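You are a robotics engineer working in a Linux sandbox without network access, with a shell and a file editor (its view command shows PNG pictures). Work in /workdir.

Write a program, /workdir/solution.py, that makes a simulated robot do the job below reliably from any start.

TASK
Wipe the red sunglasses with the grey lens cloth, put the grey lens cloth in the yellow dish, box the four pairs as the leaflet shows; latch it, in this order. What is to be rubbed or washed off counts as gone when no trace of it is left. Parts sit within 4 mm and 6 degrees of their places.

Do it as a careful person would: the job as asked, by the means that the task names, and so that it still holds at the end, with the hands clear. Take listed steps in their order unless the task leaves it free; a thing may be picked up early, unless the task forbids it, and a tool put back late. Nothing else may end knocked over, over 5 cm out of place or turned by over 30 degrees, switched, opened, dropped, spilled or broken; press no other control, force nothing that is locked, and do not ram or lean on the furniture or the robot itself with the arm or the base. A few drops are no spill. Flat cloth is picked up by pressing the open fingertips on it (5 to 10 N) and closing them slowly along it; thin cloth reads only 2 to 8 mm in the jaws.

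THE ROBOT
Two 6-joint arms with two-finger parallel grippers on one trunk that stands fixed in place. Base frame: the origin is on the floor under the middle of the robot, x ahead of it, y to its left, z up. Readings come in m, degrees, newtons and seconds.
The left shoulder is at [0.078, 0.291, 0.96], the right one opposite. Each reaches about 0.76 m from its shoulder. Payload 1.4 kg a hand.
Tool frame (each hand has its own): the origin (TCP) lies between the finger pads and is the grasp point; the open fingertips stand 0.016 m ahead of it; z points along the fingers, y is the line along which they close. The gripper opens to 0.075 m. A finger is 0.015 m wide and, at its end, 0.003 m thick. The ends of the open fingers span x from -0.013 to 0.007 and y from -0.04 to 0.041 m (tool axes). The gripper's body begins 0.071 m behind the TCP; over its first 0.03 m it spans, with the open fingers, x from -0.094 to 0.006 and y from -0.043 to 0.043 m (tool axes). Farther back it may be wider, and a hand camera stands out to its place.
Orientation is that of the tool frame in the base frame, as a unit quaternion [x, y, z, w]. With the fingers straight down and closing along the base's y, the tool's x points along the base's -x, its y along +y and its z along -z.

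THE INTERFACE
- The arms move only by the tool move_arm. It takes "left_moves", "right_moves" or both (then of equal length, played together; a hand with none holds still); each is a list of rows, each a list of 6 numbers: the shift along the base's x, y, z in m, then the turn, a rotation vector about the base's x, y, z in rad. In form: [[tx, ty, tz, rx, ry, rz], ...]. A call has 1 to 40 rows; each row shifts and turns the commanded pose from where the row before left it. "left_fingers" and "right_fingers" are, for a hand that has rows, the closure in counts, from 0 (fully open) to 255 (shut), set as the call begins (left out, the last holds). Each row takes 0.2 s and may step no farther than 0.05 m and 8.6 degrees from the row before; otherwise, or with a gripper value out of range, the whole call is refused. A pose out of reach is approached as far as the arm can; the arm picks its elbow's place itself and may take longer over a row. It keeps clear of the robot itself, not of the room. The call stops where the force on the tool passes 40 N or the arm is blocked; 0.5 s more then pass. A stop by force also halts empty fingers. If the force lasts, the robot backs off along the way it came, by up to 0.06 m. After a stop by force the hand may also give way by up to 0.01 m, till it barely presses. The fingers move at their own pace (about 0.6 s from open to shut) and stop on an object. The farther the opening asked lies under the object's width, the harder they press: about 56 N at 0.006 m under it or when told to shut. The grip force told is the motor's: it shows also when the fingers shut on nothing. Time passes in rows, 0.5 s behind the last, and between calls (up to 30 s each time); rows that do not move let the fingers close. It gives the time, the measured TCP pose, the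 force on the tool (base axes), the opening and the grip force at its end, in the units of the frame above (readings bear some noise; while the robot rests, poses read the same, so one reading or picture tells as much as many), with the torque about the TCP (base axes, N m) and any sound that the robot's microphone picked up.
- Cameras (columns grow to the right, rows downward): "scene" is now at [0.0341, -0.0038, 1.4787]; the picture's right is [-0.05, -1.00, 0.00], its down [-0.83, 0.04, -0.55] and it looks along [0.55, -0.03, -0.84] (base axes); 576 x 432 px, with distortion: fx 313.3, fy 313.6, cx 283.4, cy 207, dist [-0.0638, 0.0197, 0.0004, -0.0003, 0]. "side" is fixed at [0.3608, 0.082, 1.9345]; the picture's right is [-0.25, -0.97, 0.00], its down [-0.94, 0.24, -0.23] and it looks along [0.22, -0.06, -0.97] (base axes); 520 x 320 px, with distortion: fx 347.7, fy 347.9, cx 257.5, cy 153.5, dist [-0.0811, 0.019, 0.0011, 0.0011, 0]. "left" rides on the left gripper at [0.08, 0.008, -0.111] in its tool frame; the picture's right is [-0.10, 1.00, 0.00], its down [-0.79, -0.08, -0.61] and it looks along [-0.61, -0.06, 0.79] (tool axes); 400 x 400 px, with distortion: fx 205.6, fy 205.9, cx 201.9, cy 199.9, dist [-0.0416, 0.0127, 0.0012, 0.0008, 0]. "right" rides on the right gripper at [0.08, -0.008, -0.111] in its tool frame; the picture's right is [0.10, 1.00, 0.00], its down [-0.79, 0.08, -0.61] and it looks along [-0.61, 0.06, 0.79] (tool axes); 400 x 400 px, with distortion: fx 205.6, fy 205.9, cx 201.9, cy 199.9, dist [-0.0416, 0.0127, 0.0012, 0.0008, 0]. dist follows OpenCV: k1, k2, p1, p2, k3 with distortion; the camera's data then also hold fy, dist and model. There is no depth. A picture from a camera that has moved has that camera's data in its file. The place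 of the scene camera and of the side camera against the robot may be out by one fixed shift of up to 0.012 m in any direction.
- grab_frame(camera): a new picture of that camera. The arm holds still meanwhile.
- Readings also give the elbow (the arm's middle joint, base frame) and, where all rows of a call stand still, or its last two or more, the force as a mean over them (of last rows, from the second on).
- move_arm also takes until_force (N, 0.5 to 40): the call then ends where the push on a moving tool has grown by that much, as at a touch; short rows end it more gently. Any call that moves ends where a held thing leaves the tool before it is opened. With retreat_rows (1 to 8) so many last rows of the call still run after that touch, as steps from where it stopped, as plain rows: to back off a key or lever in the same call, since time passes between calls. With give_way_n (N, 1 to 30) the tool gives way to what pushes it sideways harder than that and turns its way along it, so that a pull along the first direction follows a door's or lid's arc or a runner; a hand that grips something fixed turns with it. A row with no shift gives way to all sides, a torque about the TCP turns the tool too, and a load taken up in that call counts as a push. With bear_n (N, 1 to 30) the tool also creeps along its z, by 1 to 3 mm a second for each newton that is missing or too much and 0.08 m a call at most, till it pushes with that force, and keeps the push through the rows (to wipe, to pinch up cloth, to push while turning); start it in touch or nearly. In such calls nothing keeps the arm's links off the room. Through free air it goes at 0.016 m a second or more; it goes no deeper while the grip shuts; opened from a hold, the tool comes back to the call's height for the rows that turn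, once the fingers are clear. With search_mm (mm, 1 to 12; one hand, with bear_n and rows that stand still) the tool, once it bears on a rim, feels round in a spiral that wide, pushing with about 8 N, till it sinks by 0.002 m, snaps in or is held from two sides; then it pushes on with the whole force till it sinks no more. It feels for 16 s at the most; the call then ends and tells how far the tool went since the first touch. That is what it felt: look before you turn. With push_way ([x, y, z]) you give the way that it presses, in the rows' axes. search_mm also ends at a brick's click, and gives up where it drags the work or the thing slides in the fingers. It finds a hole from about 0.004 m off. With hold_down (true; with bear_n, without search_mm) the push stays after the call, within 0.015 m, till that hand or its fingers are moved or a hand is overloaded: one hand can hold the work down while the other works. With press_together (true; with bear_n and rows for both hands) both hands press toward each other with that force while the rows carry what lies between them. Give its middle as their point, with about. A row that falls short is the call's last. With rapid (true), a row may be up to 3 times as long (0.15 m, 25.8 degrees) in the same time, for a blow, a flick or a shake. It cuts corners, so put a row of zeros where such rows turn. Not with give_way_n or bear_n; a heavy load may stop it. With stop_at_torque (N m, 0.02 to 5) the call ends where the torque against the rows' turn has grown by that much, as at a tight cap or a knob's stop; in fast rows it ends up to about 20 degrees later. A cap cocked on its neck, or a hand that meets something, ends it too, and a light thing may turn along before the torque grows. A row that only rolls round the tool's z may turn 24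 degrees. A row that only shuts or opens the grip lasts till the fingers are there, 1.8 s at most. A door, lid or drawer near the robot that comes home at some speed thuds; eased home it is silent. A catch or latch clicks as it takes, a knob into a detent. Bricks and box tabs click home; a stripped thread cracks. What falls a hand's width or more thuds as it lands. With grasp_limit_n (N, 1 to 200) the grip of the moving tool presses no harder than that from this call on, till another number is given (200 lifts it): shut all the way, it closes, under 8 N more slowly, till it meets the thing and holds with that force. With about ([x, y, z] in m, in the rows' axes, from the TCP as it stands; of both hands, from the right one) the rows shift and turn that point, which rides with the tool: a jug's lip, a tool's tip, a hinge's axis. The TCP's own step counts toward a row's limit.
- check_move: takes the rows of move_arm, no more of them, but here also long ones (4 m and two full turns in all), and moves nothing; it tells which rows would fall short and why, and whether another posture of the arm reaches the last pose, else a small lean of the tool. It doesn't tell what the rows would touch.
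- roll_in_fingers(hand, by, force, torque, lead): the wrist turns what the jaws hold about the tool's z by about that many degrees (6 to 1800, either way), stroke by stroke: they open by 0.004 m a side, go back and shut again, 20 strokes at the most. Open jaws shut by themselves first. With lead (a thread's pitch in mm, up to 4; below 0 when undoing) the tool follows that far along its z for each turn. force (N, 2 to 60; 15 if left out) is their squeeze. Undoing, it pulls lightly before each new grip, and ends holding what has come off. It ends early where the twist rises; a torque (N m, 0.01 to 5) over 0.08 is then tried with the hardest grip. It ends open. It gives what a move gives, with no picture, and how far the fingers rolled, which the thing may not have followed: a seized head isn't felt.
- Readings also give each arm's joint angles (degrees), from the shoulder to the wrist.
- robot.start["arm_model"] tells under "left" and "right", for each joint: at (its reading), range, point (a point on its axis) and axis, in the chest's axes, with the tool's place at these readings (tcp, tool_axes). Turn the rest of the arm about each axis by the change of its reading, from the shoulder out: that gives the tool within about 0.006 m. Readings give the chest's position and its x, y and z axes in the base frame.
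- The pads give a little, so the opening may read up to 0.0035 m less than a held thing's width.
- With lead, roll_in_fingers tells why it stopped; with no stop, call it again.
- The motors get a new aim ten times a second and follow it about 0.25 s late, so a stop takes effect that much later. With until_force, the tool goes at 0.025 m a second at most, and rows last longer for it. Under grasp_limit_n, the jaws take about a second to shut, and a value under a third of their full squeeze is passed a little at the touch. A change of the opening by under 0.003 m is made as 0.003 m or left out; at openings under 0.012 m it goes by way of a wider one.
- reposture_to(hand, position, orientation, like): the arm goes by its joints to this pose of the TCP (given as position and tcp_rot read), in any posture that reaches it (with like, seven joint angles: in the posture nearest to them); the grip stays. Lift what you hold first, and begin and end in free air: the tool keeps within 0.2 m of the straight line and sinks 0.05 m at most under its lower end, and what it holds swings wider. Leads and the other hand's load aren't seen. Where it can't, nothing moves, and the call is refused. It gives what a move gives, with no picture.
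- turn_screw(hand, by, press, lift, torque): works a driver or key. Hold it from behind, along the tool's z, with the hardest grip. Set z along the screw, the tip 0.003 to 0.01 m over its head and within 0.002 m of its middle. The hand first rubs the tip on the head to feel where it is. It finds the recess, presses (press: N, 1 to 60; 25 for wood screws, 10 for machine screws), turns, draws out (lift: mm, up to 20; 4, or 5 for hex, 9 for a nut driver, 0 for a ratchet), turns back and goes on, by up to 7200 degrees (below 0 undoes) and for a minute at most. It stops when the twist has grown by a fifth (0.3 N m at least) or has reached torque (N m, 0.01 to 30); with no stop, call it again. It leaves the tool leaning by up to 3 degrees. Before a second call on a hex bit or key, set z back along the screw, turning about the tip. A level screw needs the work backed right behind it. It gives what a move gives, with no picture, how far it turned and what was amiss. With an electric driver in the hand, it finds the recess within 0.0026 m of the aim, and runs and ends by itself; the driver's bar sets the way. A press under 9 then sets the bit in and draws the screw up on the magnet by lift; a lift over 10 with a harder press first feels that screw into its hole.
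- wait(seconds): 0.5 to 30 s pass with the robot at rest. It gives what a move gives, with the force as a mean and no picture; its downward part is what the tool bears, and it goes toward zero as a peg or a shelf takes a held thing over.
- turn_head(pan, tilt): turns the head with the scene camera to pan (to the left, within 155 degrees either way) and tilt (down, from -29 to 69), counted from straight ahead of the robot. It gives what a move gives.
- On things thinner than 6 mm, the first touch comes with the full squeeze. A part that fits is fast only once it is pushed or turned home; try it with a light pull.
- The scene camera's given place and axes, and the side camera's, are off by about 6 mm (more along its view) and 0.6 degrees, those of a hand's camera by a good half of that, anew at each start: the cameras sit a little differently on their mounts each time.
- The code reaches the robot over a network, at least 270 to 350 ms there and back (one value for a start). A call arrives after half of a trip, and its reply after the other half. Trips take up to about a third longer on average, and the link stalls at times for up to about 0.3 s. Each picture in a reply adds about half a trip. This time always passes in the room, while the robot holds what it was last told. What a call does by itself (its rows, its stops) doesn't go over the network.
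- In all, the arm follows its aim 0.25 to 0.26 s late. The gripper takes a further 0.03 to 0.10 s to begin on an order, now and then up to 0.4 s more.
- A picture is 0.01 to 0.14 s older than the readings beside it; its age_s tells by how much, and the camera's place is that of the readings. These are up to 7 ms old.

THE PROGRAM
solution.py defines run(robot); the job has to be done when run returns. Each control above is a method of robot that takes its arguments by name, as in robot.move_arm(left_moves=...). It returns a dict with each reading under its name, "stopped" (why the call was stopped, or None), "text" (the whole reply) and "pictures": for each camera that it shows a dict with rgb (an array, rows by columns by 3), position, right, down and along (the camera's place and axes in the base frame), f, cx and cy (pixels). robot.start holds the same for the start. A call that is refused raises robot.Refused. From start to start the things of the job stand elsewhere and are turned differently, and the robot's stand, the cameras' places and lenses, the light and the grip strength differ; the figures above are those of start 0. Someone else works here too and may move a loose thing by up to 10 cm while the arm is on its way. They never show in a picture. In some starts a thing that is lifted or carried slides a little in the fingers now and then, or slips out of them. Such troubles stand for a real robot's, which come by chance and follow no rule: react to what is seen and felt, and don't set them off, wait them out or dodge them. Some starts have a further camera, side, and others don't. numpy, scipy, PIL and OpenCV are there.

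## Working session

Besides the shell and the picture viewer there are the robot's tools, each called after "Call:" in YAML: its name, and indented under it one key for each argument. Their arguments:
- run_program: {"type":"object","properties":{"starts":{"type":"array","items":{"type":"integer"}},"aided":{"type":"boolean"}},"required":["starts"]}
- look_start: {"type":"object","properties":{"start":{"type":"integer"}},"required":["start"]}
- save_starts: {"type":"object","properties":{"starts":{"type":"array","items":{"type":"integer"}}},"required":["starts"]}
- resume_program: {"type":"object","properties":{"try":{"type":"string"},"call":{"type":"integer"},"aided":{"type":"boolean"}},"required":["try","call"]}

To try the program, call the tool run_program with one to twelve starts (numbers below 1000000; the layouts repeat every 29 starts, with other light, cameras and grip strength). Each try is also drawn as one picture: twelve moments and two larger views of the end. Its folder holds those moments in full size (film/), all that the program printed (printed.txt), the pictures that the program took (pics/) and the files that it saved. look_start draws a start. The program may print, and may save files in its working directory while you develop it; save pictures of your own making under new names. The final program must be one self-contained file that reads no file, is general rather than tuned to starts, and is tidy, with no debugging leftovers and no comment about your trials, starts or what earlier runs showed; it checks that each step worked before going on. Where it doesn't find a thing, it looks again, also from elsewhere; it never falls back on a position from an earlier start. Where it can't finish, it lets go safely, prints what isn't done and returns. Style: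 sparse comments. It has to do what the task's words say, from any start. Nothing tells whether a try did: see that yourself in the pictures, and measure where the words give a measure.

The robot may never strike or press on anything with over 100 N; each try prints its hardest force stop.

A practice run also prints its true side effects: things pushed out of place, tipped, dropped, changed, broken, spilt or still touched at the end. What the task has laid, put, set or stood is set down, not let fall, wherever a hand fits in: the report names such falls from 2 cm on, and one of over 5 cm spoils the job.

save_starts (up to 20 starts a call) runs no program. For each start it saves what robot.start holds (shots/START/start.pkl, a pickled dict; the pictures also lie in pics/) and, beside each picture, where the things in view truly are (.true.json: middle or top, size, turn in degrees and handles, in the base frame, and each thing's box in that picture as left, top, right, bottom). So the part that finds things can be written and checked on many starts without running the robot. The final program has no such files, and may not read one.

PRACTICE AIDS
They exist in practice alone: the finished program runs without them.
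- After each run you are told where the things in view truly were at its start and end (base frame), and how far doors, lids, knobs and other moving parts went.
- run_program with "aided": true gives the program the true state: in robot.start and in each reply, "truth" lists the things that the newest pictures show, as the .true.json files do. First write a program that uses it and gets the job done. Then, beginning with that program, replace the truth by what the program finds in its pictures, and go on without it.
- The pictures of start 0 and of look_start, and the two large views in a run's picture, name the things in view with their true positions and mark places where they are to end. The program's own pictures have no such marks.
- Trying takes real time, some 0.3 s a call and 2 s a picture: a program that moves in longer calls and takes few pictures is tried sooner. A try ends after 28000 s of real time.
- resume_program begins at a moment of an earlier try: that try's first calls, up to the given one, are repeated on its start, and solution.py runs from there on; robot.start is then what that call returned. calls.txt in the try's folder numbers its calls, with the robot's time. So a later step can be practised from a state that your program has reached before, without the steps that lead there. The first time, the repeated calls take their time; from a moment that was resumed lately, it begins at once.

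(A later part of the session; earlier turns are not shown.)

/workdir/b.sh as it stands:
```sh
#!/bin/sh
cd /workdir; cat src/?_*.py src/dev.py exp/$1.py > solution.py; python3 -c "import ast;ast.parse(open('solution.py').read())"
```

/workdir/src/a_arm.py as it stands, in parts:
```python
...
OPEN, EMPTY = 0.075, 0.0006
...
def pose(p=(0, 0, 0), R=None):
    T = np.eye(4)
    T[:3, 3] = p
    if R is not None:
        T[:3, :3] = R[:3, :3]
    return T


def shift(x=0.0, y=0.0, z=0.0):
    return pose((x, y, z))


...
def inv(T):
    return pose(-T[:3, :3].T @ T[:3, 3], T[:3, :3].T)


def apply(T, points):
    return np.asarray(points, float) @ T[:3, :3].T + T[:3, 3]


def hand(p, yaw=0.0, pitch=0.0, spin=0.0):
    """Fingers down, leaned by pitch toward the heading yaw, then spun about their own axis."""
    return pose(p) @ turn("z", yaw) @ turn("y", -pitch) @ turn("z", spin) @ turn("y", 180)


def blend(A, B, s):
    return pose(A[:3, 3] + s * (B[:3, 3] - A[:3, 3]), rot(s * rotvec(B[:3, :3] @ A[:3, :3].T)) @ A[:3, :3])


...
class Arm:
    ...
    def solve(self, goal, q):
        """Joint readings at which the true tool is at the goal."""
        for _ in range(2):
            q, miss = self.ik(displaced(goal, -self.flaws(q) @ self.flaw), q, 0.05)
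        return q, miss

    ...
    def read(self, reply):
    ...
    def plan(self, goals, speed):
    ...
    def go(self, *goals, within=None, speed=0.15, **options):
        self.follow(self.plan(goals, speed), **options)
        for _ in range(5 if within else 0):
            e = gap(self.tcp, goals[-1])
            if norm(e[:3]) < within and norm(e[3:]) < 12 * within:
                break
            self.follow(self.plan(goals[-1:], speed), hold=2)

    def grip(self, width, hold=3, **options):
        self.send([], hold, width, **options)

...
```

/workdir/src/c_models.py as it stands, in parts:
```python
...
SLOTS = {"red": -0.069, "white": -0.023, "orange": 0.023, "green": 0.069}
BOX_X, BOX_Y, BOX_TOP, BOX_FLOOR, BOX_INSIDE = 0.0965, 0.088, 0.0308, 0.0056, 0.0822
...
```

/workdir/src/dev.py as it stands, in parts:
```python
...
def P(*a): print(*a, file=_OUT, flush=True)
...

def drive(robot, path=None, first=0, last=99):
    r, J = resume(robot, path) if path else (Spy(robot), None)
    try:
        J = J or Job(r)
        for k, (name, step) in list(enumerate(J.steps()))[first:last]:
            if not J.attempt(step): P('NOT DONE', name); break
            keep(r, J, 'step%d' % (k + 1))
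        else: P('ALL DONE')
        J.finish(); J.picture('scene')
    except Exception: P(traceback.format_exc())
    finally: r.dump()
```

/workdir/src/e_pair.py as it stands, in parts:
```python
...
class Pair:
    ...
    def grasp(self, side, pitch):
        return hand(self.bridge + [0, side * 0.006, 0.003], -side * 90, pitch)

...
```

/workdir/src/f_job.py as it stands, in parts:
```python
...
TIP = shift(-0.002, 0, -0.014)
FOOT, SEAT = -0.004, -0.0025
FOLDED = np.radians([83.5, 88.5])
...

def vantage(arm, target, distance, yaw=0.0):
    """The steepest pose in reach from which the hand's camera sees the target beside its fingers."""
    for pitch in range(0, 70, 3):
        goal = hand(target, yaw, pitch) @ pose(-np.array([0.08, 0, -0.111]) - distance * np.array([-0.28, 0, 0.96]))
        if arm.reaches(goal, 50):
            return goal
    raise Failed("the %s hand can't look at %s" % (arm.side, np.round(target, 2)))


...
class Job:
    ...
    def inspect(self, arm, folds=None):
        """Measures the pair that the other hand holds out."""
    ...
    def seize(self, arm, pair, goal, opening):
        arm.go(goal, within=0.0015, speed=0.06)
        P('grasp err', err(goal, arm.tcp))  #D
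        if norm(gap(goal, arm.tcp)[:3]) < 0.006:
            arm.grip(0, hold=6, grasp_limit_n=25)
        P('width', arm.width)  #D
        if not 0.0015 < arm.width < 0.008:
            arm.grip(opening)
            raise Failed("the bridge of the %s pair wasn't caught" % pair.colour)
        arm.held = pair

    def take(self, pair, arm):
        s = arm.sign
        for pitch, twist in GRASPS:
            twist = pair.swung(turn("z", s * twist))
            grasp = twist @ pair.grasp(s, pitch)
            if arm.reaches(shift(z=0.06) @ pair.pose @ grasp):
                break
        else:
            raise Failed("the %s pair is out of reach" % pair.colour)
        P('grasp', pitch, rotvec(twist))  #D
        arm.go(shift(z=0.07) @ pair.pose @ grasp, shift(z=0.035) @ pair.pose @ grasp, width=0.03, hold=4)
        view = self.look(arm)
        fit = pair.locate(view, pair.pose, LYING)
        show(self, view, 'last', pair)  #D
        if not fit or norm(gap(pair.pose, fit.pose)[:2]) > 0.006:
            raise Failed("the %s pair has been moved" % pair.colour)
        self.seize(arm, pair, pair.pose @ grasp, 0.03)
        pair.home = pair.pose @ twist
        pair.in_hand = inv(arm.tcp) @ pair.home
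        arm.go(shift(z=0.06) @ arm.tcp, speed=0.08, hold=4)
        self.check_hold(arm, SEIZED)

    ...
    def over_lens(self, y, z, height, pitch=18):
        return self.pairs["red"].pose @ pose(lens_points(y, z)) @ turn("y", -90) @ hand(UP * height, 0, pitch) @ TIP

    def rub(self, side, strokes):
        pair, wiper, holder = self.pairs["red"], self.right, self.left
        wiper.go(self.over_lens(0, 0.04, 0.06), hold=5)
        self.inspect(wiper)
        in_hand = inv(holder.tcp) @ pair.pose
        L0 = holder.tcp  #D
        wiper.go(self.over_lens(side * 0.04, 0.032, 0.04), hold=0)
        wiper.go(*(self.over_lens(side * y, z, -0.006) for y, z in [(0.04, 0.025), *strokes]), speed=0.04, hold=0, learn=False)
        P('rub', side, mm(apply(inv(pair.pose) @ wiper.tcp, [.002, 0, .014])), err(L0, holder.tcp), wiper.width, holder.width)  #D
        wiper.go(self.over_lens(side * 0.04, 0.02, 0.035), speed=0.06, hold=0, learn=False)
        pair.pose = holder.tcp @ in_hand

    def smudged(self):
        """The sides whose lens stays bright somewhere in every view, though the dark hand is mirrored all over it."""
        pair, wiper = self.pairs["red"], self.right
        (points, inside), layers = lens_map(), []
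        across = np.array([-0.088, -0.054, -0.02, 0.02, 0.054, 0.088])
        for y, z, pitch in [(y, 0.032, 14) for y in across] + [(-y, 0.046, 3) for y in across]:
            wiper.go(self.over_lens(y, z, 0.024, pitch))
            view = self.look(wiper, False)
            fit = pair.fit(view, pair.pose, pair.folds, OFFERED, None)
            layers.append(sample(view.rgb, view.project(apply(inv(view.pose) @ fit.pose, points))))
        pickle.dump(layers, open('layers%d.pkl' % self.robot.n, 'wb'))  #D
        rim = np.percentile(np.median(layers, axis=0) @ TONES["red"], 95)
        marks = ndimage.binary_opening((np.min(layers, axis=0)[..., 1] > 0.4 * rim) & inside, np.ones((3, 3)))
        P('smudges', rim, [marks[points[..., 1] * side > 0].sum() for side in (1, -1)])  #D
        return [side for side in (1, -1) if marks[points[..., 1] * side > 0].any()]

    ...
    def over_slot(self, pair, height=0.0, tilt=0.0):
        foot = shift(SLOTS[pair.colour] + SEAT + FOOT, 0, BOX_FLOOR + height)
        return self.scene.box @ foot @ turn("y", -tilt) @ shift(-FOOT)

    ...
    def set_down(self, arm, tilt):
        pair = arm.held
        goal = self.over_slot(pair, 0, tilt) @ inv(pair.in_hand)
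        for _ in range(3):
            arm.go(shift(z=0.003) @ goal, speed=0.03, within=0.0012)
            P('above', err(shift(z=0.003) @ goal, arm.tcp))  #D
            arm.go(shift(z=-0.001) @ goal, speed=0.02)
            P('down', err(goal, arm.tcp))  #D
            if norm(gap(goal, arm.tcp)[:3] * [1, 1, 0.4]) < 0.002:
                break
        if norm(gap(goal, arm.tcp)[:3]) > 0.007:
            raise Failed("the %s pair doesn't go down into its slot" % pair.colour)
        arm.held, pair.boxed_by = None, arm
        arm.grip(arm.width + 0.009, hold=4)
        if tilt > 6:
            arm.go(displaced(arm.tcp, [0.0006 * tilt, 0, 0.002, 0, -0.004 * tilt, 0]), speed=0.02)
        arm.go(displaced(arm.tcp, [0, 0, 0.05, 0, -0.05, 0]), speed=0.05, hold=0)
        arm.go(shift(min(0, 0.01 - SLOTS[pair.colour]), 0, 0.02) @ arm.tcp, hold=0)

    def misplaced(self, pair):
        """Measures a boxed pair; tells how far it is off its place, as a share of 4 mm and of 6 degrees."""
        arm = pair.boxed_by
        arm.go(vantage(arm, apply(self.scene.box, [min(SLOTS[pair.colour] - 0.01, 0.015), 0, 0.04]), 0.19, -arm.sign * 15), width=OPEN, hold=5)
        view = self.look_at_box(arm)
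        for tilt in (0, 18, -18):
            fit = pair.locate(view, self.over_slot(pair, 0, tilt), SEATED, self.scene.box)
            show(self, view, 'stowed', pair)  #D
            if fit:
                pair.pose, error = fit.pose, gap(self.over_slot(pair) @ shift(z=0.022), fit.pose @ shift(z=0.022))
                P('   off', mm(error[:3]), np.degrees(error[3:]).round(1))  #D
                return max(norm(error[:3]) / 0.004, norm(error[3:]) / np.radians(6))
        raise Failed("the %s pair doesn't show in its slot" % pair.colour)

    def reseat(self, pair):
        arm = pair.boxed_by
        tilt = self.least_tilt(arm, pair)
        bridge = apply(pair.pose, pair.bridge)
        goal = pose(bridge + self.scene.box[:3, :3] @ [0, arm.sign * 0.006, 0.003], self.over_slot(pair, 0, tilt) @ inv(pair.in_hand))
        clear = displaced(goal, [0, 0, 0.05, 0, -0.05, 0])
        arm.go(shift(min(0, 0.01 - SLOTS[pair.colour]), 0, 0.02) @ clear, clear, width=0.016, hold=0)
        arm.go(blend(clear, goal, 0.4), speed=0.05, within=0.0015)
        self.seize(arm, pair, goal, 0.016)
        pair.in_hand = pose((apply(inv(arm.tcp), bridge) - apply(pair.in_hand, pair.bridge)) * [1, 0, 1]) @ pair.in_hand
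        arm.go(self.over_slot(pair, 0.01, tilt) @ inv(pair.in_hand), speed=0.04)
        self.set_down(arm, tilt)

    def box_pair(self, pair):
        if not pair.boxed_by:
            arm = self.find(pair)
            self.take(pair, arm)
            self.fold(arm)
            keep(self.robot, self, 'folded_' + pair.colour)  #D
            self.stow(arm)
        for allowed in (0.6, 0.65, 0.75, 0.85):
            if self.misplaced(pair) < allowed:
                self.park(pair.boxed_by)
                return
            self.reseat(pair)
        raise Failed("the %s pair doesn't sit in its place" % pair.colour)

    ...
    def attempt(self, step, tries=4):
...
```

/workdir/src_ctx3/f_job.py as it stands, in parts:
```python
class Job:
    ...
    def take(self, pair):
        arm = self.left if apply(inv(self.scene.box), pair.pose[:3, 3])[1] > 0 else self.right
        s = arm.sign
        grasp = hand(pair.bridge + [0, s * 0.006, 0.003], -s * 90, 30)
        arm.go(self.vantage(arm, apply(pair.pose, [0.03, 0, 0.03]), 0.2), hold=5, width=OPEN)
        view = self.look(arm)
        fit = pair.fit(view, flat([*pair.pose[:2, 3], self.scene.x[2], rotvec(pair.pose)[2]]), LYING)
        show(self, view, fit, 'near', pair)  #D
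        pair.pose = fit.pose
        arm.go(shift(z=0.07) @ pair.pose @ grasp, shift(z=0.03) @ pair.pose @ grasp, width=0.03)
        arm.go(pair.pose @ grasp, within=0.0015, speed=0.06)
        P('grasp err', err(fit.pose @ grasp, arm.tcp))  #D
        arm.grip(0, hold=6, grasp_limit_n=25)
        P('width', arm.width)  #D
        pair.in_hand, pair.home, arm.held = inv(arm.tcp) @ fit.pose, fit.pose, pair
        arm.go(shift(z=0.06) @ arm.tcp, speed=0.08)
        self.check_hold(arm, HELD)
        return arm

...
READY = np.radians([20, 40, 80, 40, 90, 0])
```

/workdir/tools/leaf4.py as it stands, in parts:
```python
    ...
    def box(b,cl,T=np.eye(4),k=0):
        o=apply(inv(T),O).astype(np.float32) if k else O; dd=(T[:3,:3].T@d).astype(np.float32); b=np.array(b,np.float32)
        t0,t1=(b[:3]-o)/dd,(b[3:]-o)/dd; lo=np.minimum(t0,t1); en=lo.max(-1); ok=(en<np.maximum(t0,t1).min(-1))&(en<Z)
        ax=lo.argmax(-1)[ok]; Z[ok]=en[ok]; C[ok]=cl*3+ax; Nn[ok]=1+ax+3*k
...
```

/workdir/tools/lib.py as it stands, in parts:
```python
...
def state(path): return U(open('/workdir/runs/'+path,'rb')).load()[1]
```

View /tmp/a.png

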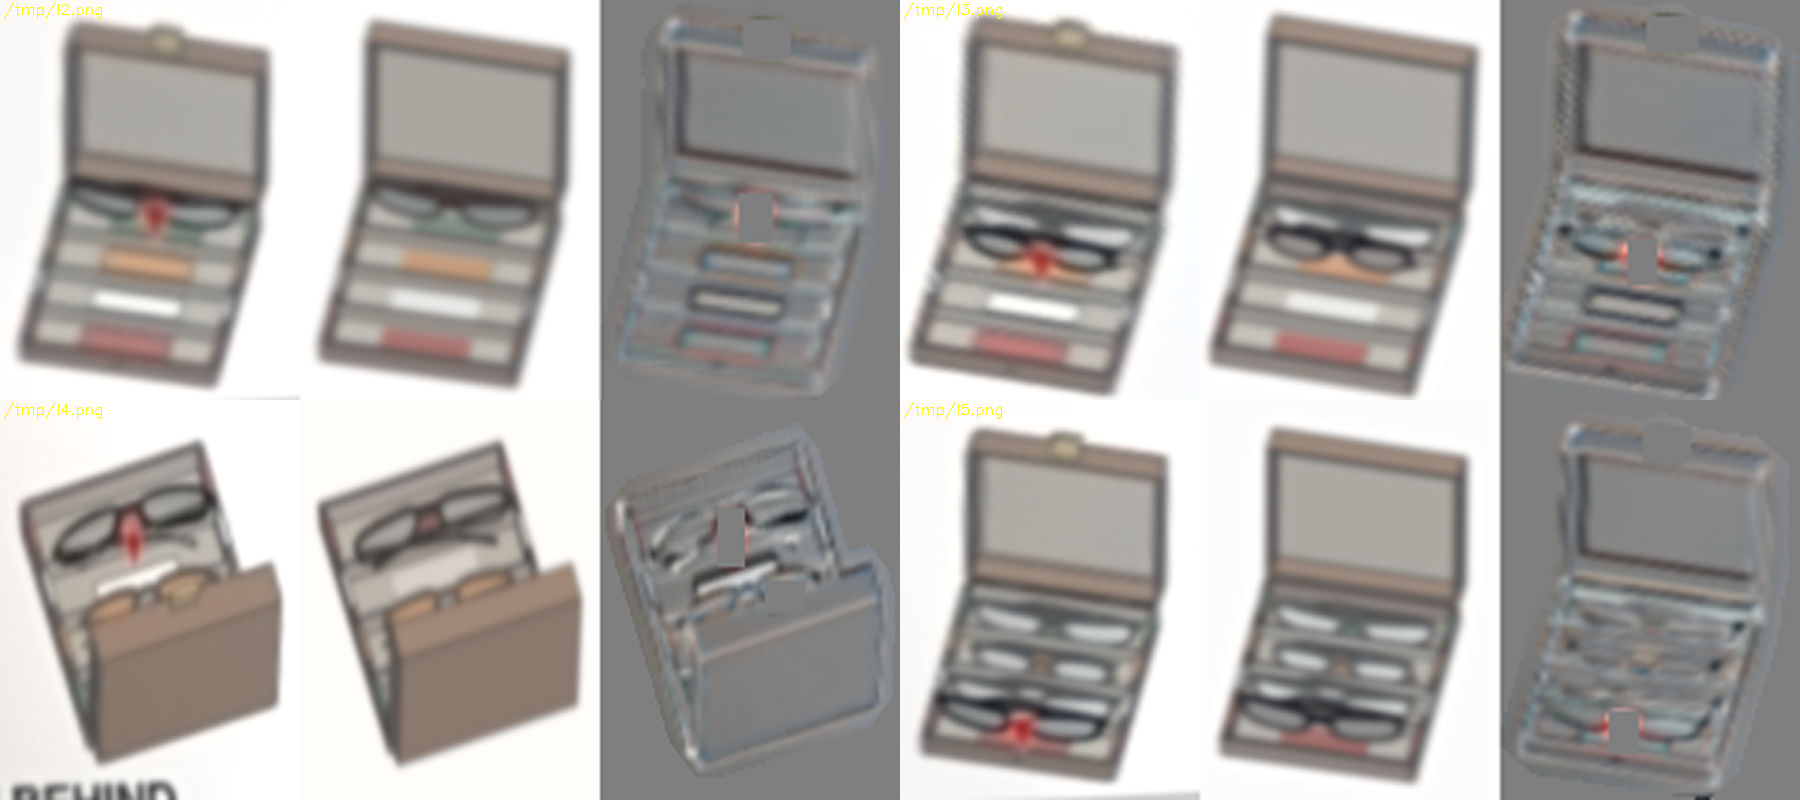

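```bash
cd /workdir && python3 - <<'E'
s=open('src/f_job.py').read()
def R(a,b,n=1):
    global s
    assert s.count(a)>=1,a
    s=s.replace(a,b)
R("FOOT, SEAT = -0.004, -0.0025","FOOT, SEAT = -0.004, -0.0155")
R("foot = shift(SLOTS[pair.colour] + SEAT + FOOT, 0, BOX_FLOOR + height)","foot = shift(SLOTS[pair.colour] + SEAT - pair.bridge[0] + FOOT, 0, BOX_FLOOR + height)")
R("def vantage(arm, target, distance, yaw=0.0):","def vantage(arm, target, distance, yaw=0.0, least=0):")
R("for pitch in range(0, 70, 3):","for pitch in range(least, 70, 3):")
R("""        arm.go(vantage(arm, apply(self.scene.box, [min(SLOTS[pair.colour] - 0.01, 0.015), 0, 0.04]), 0.19, -arm.sign * 15), width=OPEN, hold=5)
""","""        target = apply(self.scene.box, [min(SLOTS[pair.colour] + SEAT, 0.015), 0, 0.04])
        arm.go(vantage(arm, target, 0.19, -arm.sign * 15, 21), width=OPEN, hold=5)
""")
R("""        arm.go(goal, within=0.0015, speed=0.06)
        P('grasp err'""","""        P('grasp err'""")
R("""        self.seize(arm, pair, pair.pose @ grasp, 0.03)
""","""        arm.go(pair.pose @ grasp, within=0.0015, speed=0.06)
        self.seize(arm, pair, pair.pose @ grasp, 0.03)
""")
R("""        goal = pose(bridge + self.scene.box[:3, :3] @ [0, arm.sign * 0.006, 0.003], self.over_slot(pair, 0, tilt) @ inv(pair.in_hand))
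""","""        between = apply(pair.pose, [-0.008, arm.sign * 0.006, pair.bridge[2] + 0.007])
        goal = pose(between, self.over_slot(pair, 0, tilt) @ inv(pair.in_hand))
""")
R("clear, width=0.016, hold=0)","clear, width=0.014, hold=0)")
R("""        arm.go(blend(clear, goal, 0.4), speed=0.05, within=0.0015)
        self.seize(arm, pair, goal, 0.016)
""","""        arm.go(blend(clear, goal, 0.35), speed=0.05, within=0.0015)
        arm.go(goal, speed=0.03)
        self.seize(arm, pair, goal, 0.014)
""")
R("arm.go(self.over_slot(pair, 0.01, tilt) @ inv(pair.in_hand), speed=0.04)","arm.go(self.over_slot(pair, 0.014, tilt) @ inv(pair.in_hand), speed=0.04)")
R("for allowed in (0.6, 0.65, 0.75, 0.85):","for allowed in (0.65, 0.7, 0.78, 0.85):")
R("arm.grip(arm.width + 0.009, hold=4)","arm.grip(arm.width + 0.008, hold=4)")
R("""            wiper.go(self.over_lens(y, z, 0.024, pitch))
""","""            for share in (1, 0.9, 0.8, 0.7):
                with suppress(Failed):
                    wiper.plan([self.over_lens(share * y, z, 0.024, pitch)], 1)
                    break
            wiper.go(self.over_lens(share * y, z, 0.024, pitch))
""")
R("""        self.inspect(wiper)
        in_hand""","""        self.inspect(wiper)
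        in_hand""")
open('src/f_job.py','w').write(s)
s=open('src/dev.py').read()
R("first=0, last=99):","first=0, last=99, skip=()):")
R("            if not J.attempt(step)","            if k in skip: continue\n            if not J.attempt(step)")
open('src/dev.py','w').write(s)
E
grep -n "SETBACK" runs/037_start0/out.txt | head -3; cat > exp/box.py <<'E'
def run(robot): drive(robot, skip=(1, 2))
E
cd tools && cat > t.py <<'E'
from lib import *
J=state('037_start0/state_step1.pkl'); pair=J.pairs['red']
pair.pose=hand([0.34, 0.03, 1.0], -80, 68, 85) @ inv(pair.grasp(1, 30))
for y in (-.088,0,.088):
  for z,p in((.032,14),(.046,3)):
    q,m=J.right.solve(J.over_lens(y,z,.024,p),READY); print(y,z,np.degrees(q).round(),m)
print(np.degrees(J.right.limits).round())
for b in ((.487,0),(.487,-.05),(.437,-.1),(.437,.05)):
  J.scene.x[:2]=b
  for c,arm in(('green',J.right),('orange',J.left),('white',J.right),('red',J.left)):
    target = apply(J.scene.box, [min(SLOTS[c] + SEAT, 0.015), 0, 0.04]); g=vantage(arm,target,.19,-arm.sign*15,21)
    print(b,c,np.degrees(np.arccos(-g[2,2])).round(),'tcp',g[:3,3].round(3),'cam',apply(g,[.08,0,-.111]).round(3))
E
python3 t.py
```

```text
43:SETBACK 80 the right hand can't reach [ 0.43 -0.    1.  ] ['line 1087, in wipe', 'line 1062, in smudged', 'line 236, in go', 'line 232, in plan']
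71:SETBACK 148 the right hand can't reach [ 0.43 -0.    1.  ] ['line 1087, in wipe', 'line 1062, in smudged', 'line 236, in go', 'line 232, in plan']
99:SETBACK 214 the right hand can't reach [ 0.43 -0.    1.  ] ['line 1087, in wipe', 'line 1062, in smudged', 'line 236, in go', 'line 232, in plan']
-0.088 0.032 [ 30.  32.  60.  64.  62. -35.] 2.097185385814024e-07
-0.088 0.046 [ 33.  56.  21.  85.  70. -35.] 0.07952727249088686
0 0.032 [ 39.  18.  75.  59.  67. -26.] 6.593921641499843e-08
0 0.046 [ 42.  35.  45.  82.  72. -26.] 6.586111252817534e-07
0.088 0.032 [ 52.  10.  87.  52.  73. -14.] 2.2701209559850496e-08
0.088 0.046 [ 54.  25.  62.  72.  76. -15.] 3.5500299548154225e-07
[[-148.  173.]
 [ -88.  118.]
 [  18.  175.]
 [ -88.   88.]
 [   2.  178.]
 [-118.  118.]]
(0.487, 0) green 27.0 tcp [ 0.494 -0.002  0.871] cam [ 0.376 -0.034  0.934]
(0.487, 0) orange 21.0 tcp [0.494 0.    0.871] cam [0.383 0.03  0.946]
(0.487, 0) white 21.0 tcp [ 0.448 -0.001  0.871] cam [ 0.337 -0.03   0.946]
(0.487, 0) red 21.0 tcp [ 0.402 -0.001  0.871] cam [0.291 0.029 0.946]
(0.487, -0.05) green 21.0 tcp [ 0.501 -0.05   0.871] cam [ 0.391 -0.08   0.946]
(0.487, -0.05) orange 27.0 tcp [ 0.486 -0.048  0.871] cam [ 0.369 -0.016  0.934]
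(0.487, -0.05) white 21.0 tcp [ 0.448 -0.051  0.871] cam [ 0.337 -0.08   0.946]
(0.487, -0.05) red 21.0 tcp [ 0.402 -0.051  0.871] cam [ 0.291 -0.021  0.946]
(0.437, -0.1) green 21.0 tcp [ 0.451 -0.1    0.871] cam [ 0.341 -0.13   0.946]
(0.437, -0.1) orange 27.0 tcp [ 0.436 -0.098  0.871] cam [ 0.319 -0.066  0.934]
(0.437, -0.1) white 21.0 tcp [ 0.398 -0.101  0.871] cam [ 0.287 -0.13   0.946]
(0.437, -0.1) red 21.0 tcp [ 0.352 -0.101  0.871] cam [ 0.241 -0.071  0.946]
(0.437, 0.05) green 24.0 tcp [0.448 0.049 0.871] cam [0.333 0.018 0.94 ]
(0.437, 0.05) orange 21.0 tcp [0.444 0.05  0.871] cam [0.333 0.08  0.946]
(0.437, 0.05) white 21.0 tcp [0.398 0.049 0.871] cam [0.287 0.02  0.946]
(0.437, 0.05) red 21.0 tcp [0.352 0.049 0.871] cam [0.241 0.079 0.946]
```

```bash
cd /workdir && python3 - <<'E'
s=open('src/f_job.py').read()
def R(a,b,n=1):
    global s
    assert s.count(a)>=1,a
    s=s.replace(a,b)
R("""            for share in (1, 0.9, 0.8, 0.7):
                with suppress(Failed):
                    wiper.plan([self.over_lens(share * y, z, 0.024, pitch)], 1)
                    break
            wiper.go(self.over_lens(share * y, z, 0.024, pitch))
""","""            while pitch < 20 and wiper.solve(self.over_lens(y, z, 0.024, pitch - 1), READY)[1] > 0.0005:
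                pitch += 1
            wiper.go(self.over_lens(y, z, 0.024, pitch))
""")
open('src/f_job.py','w').write(s)
E
./b.sh box
```

```text
(no output)
```

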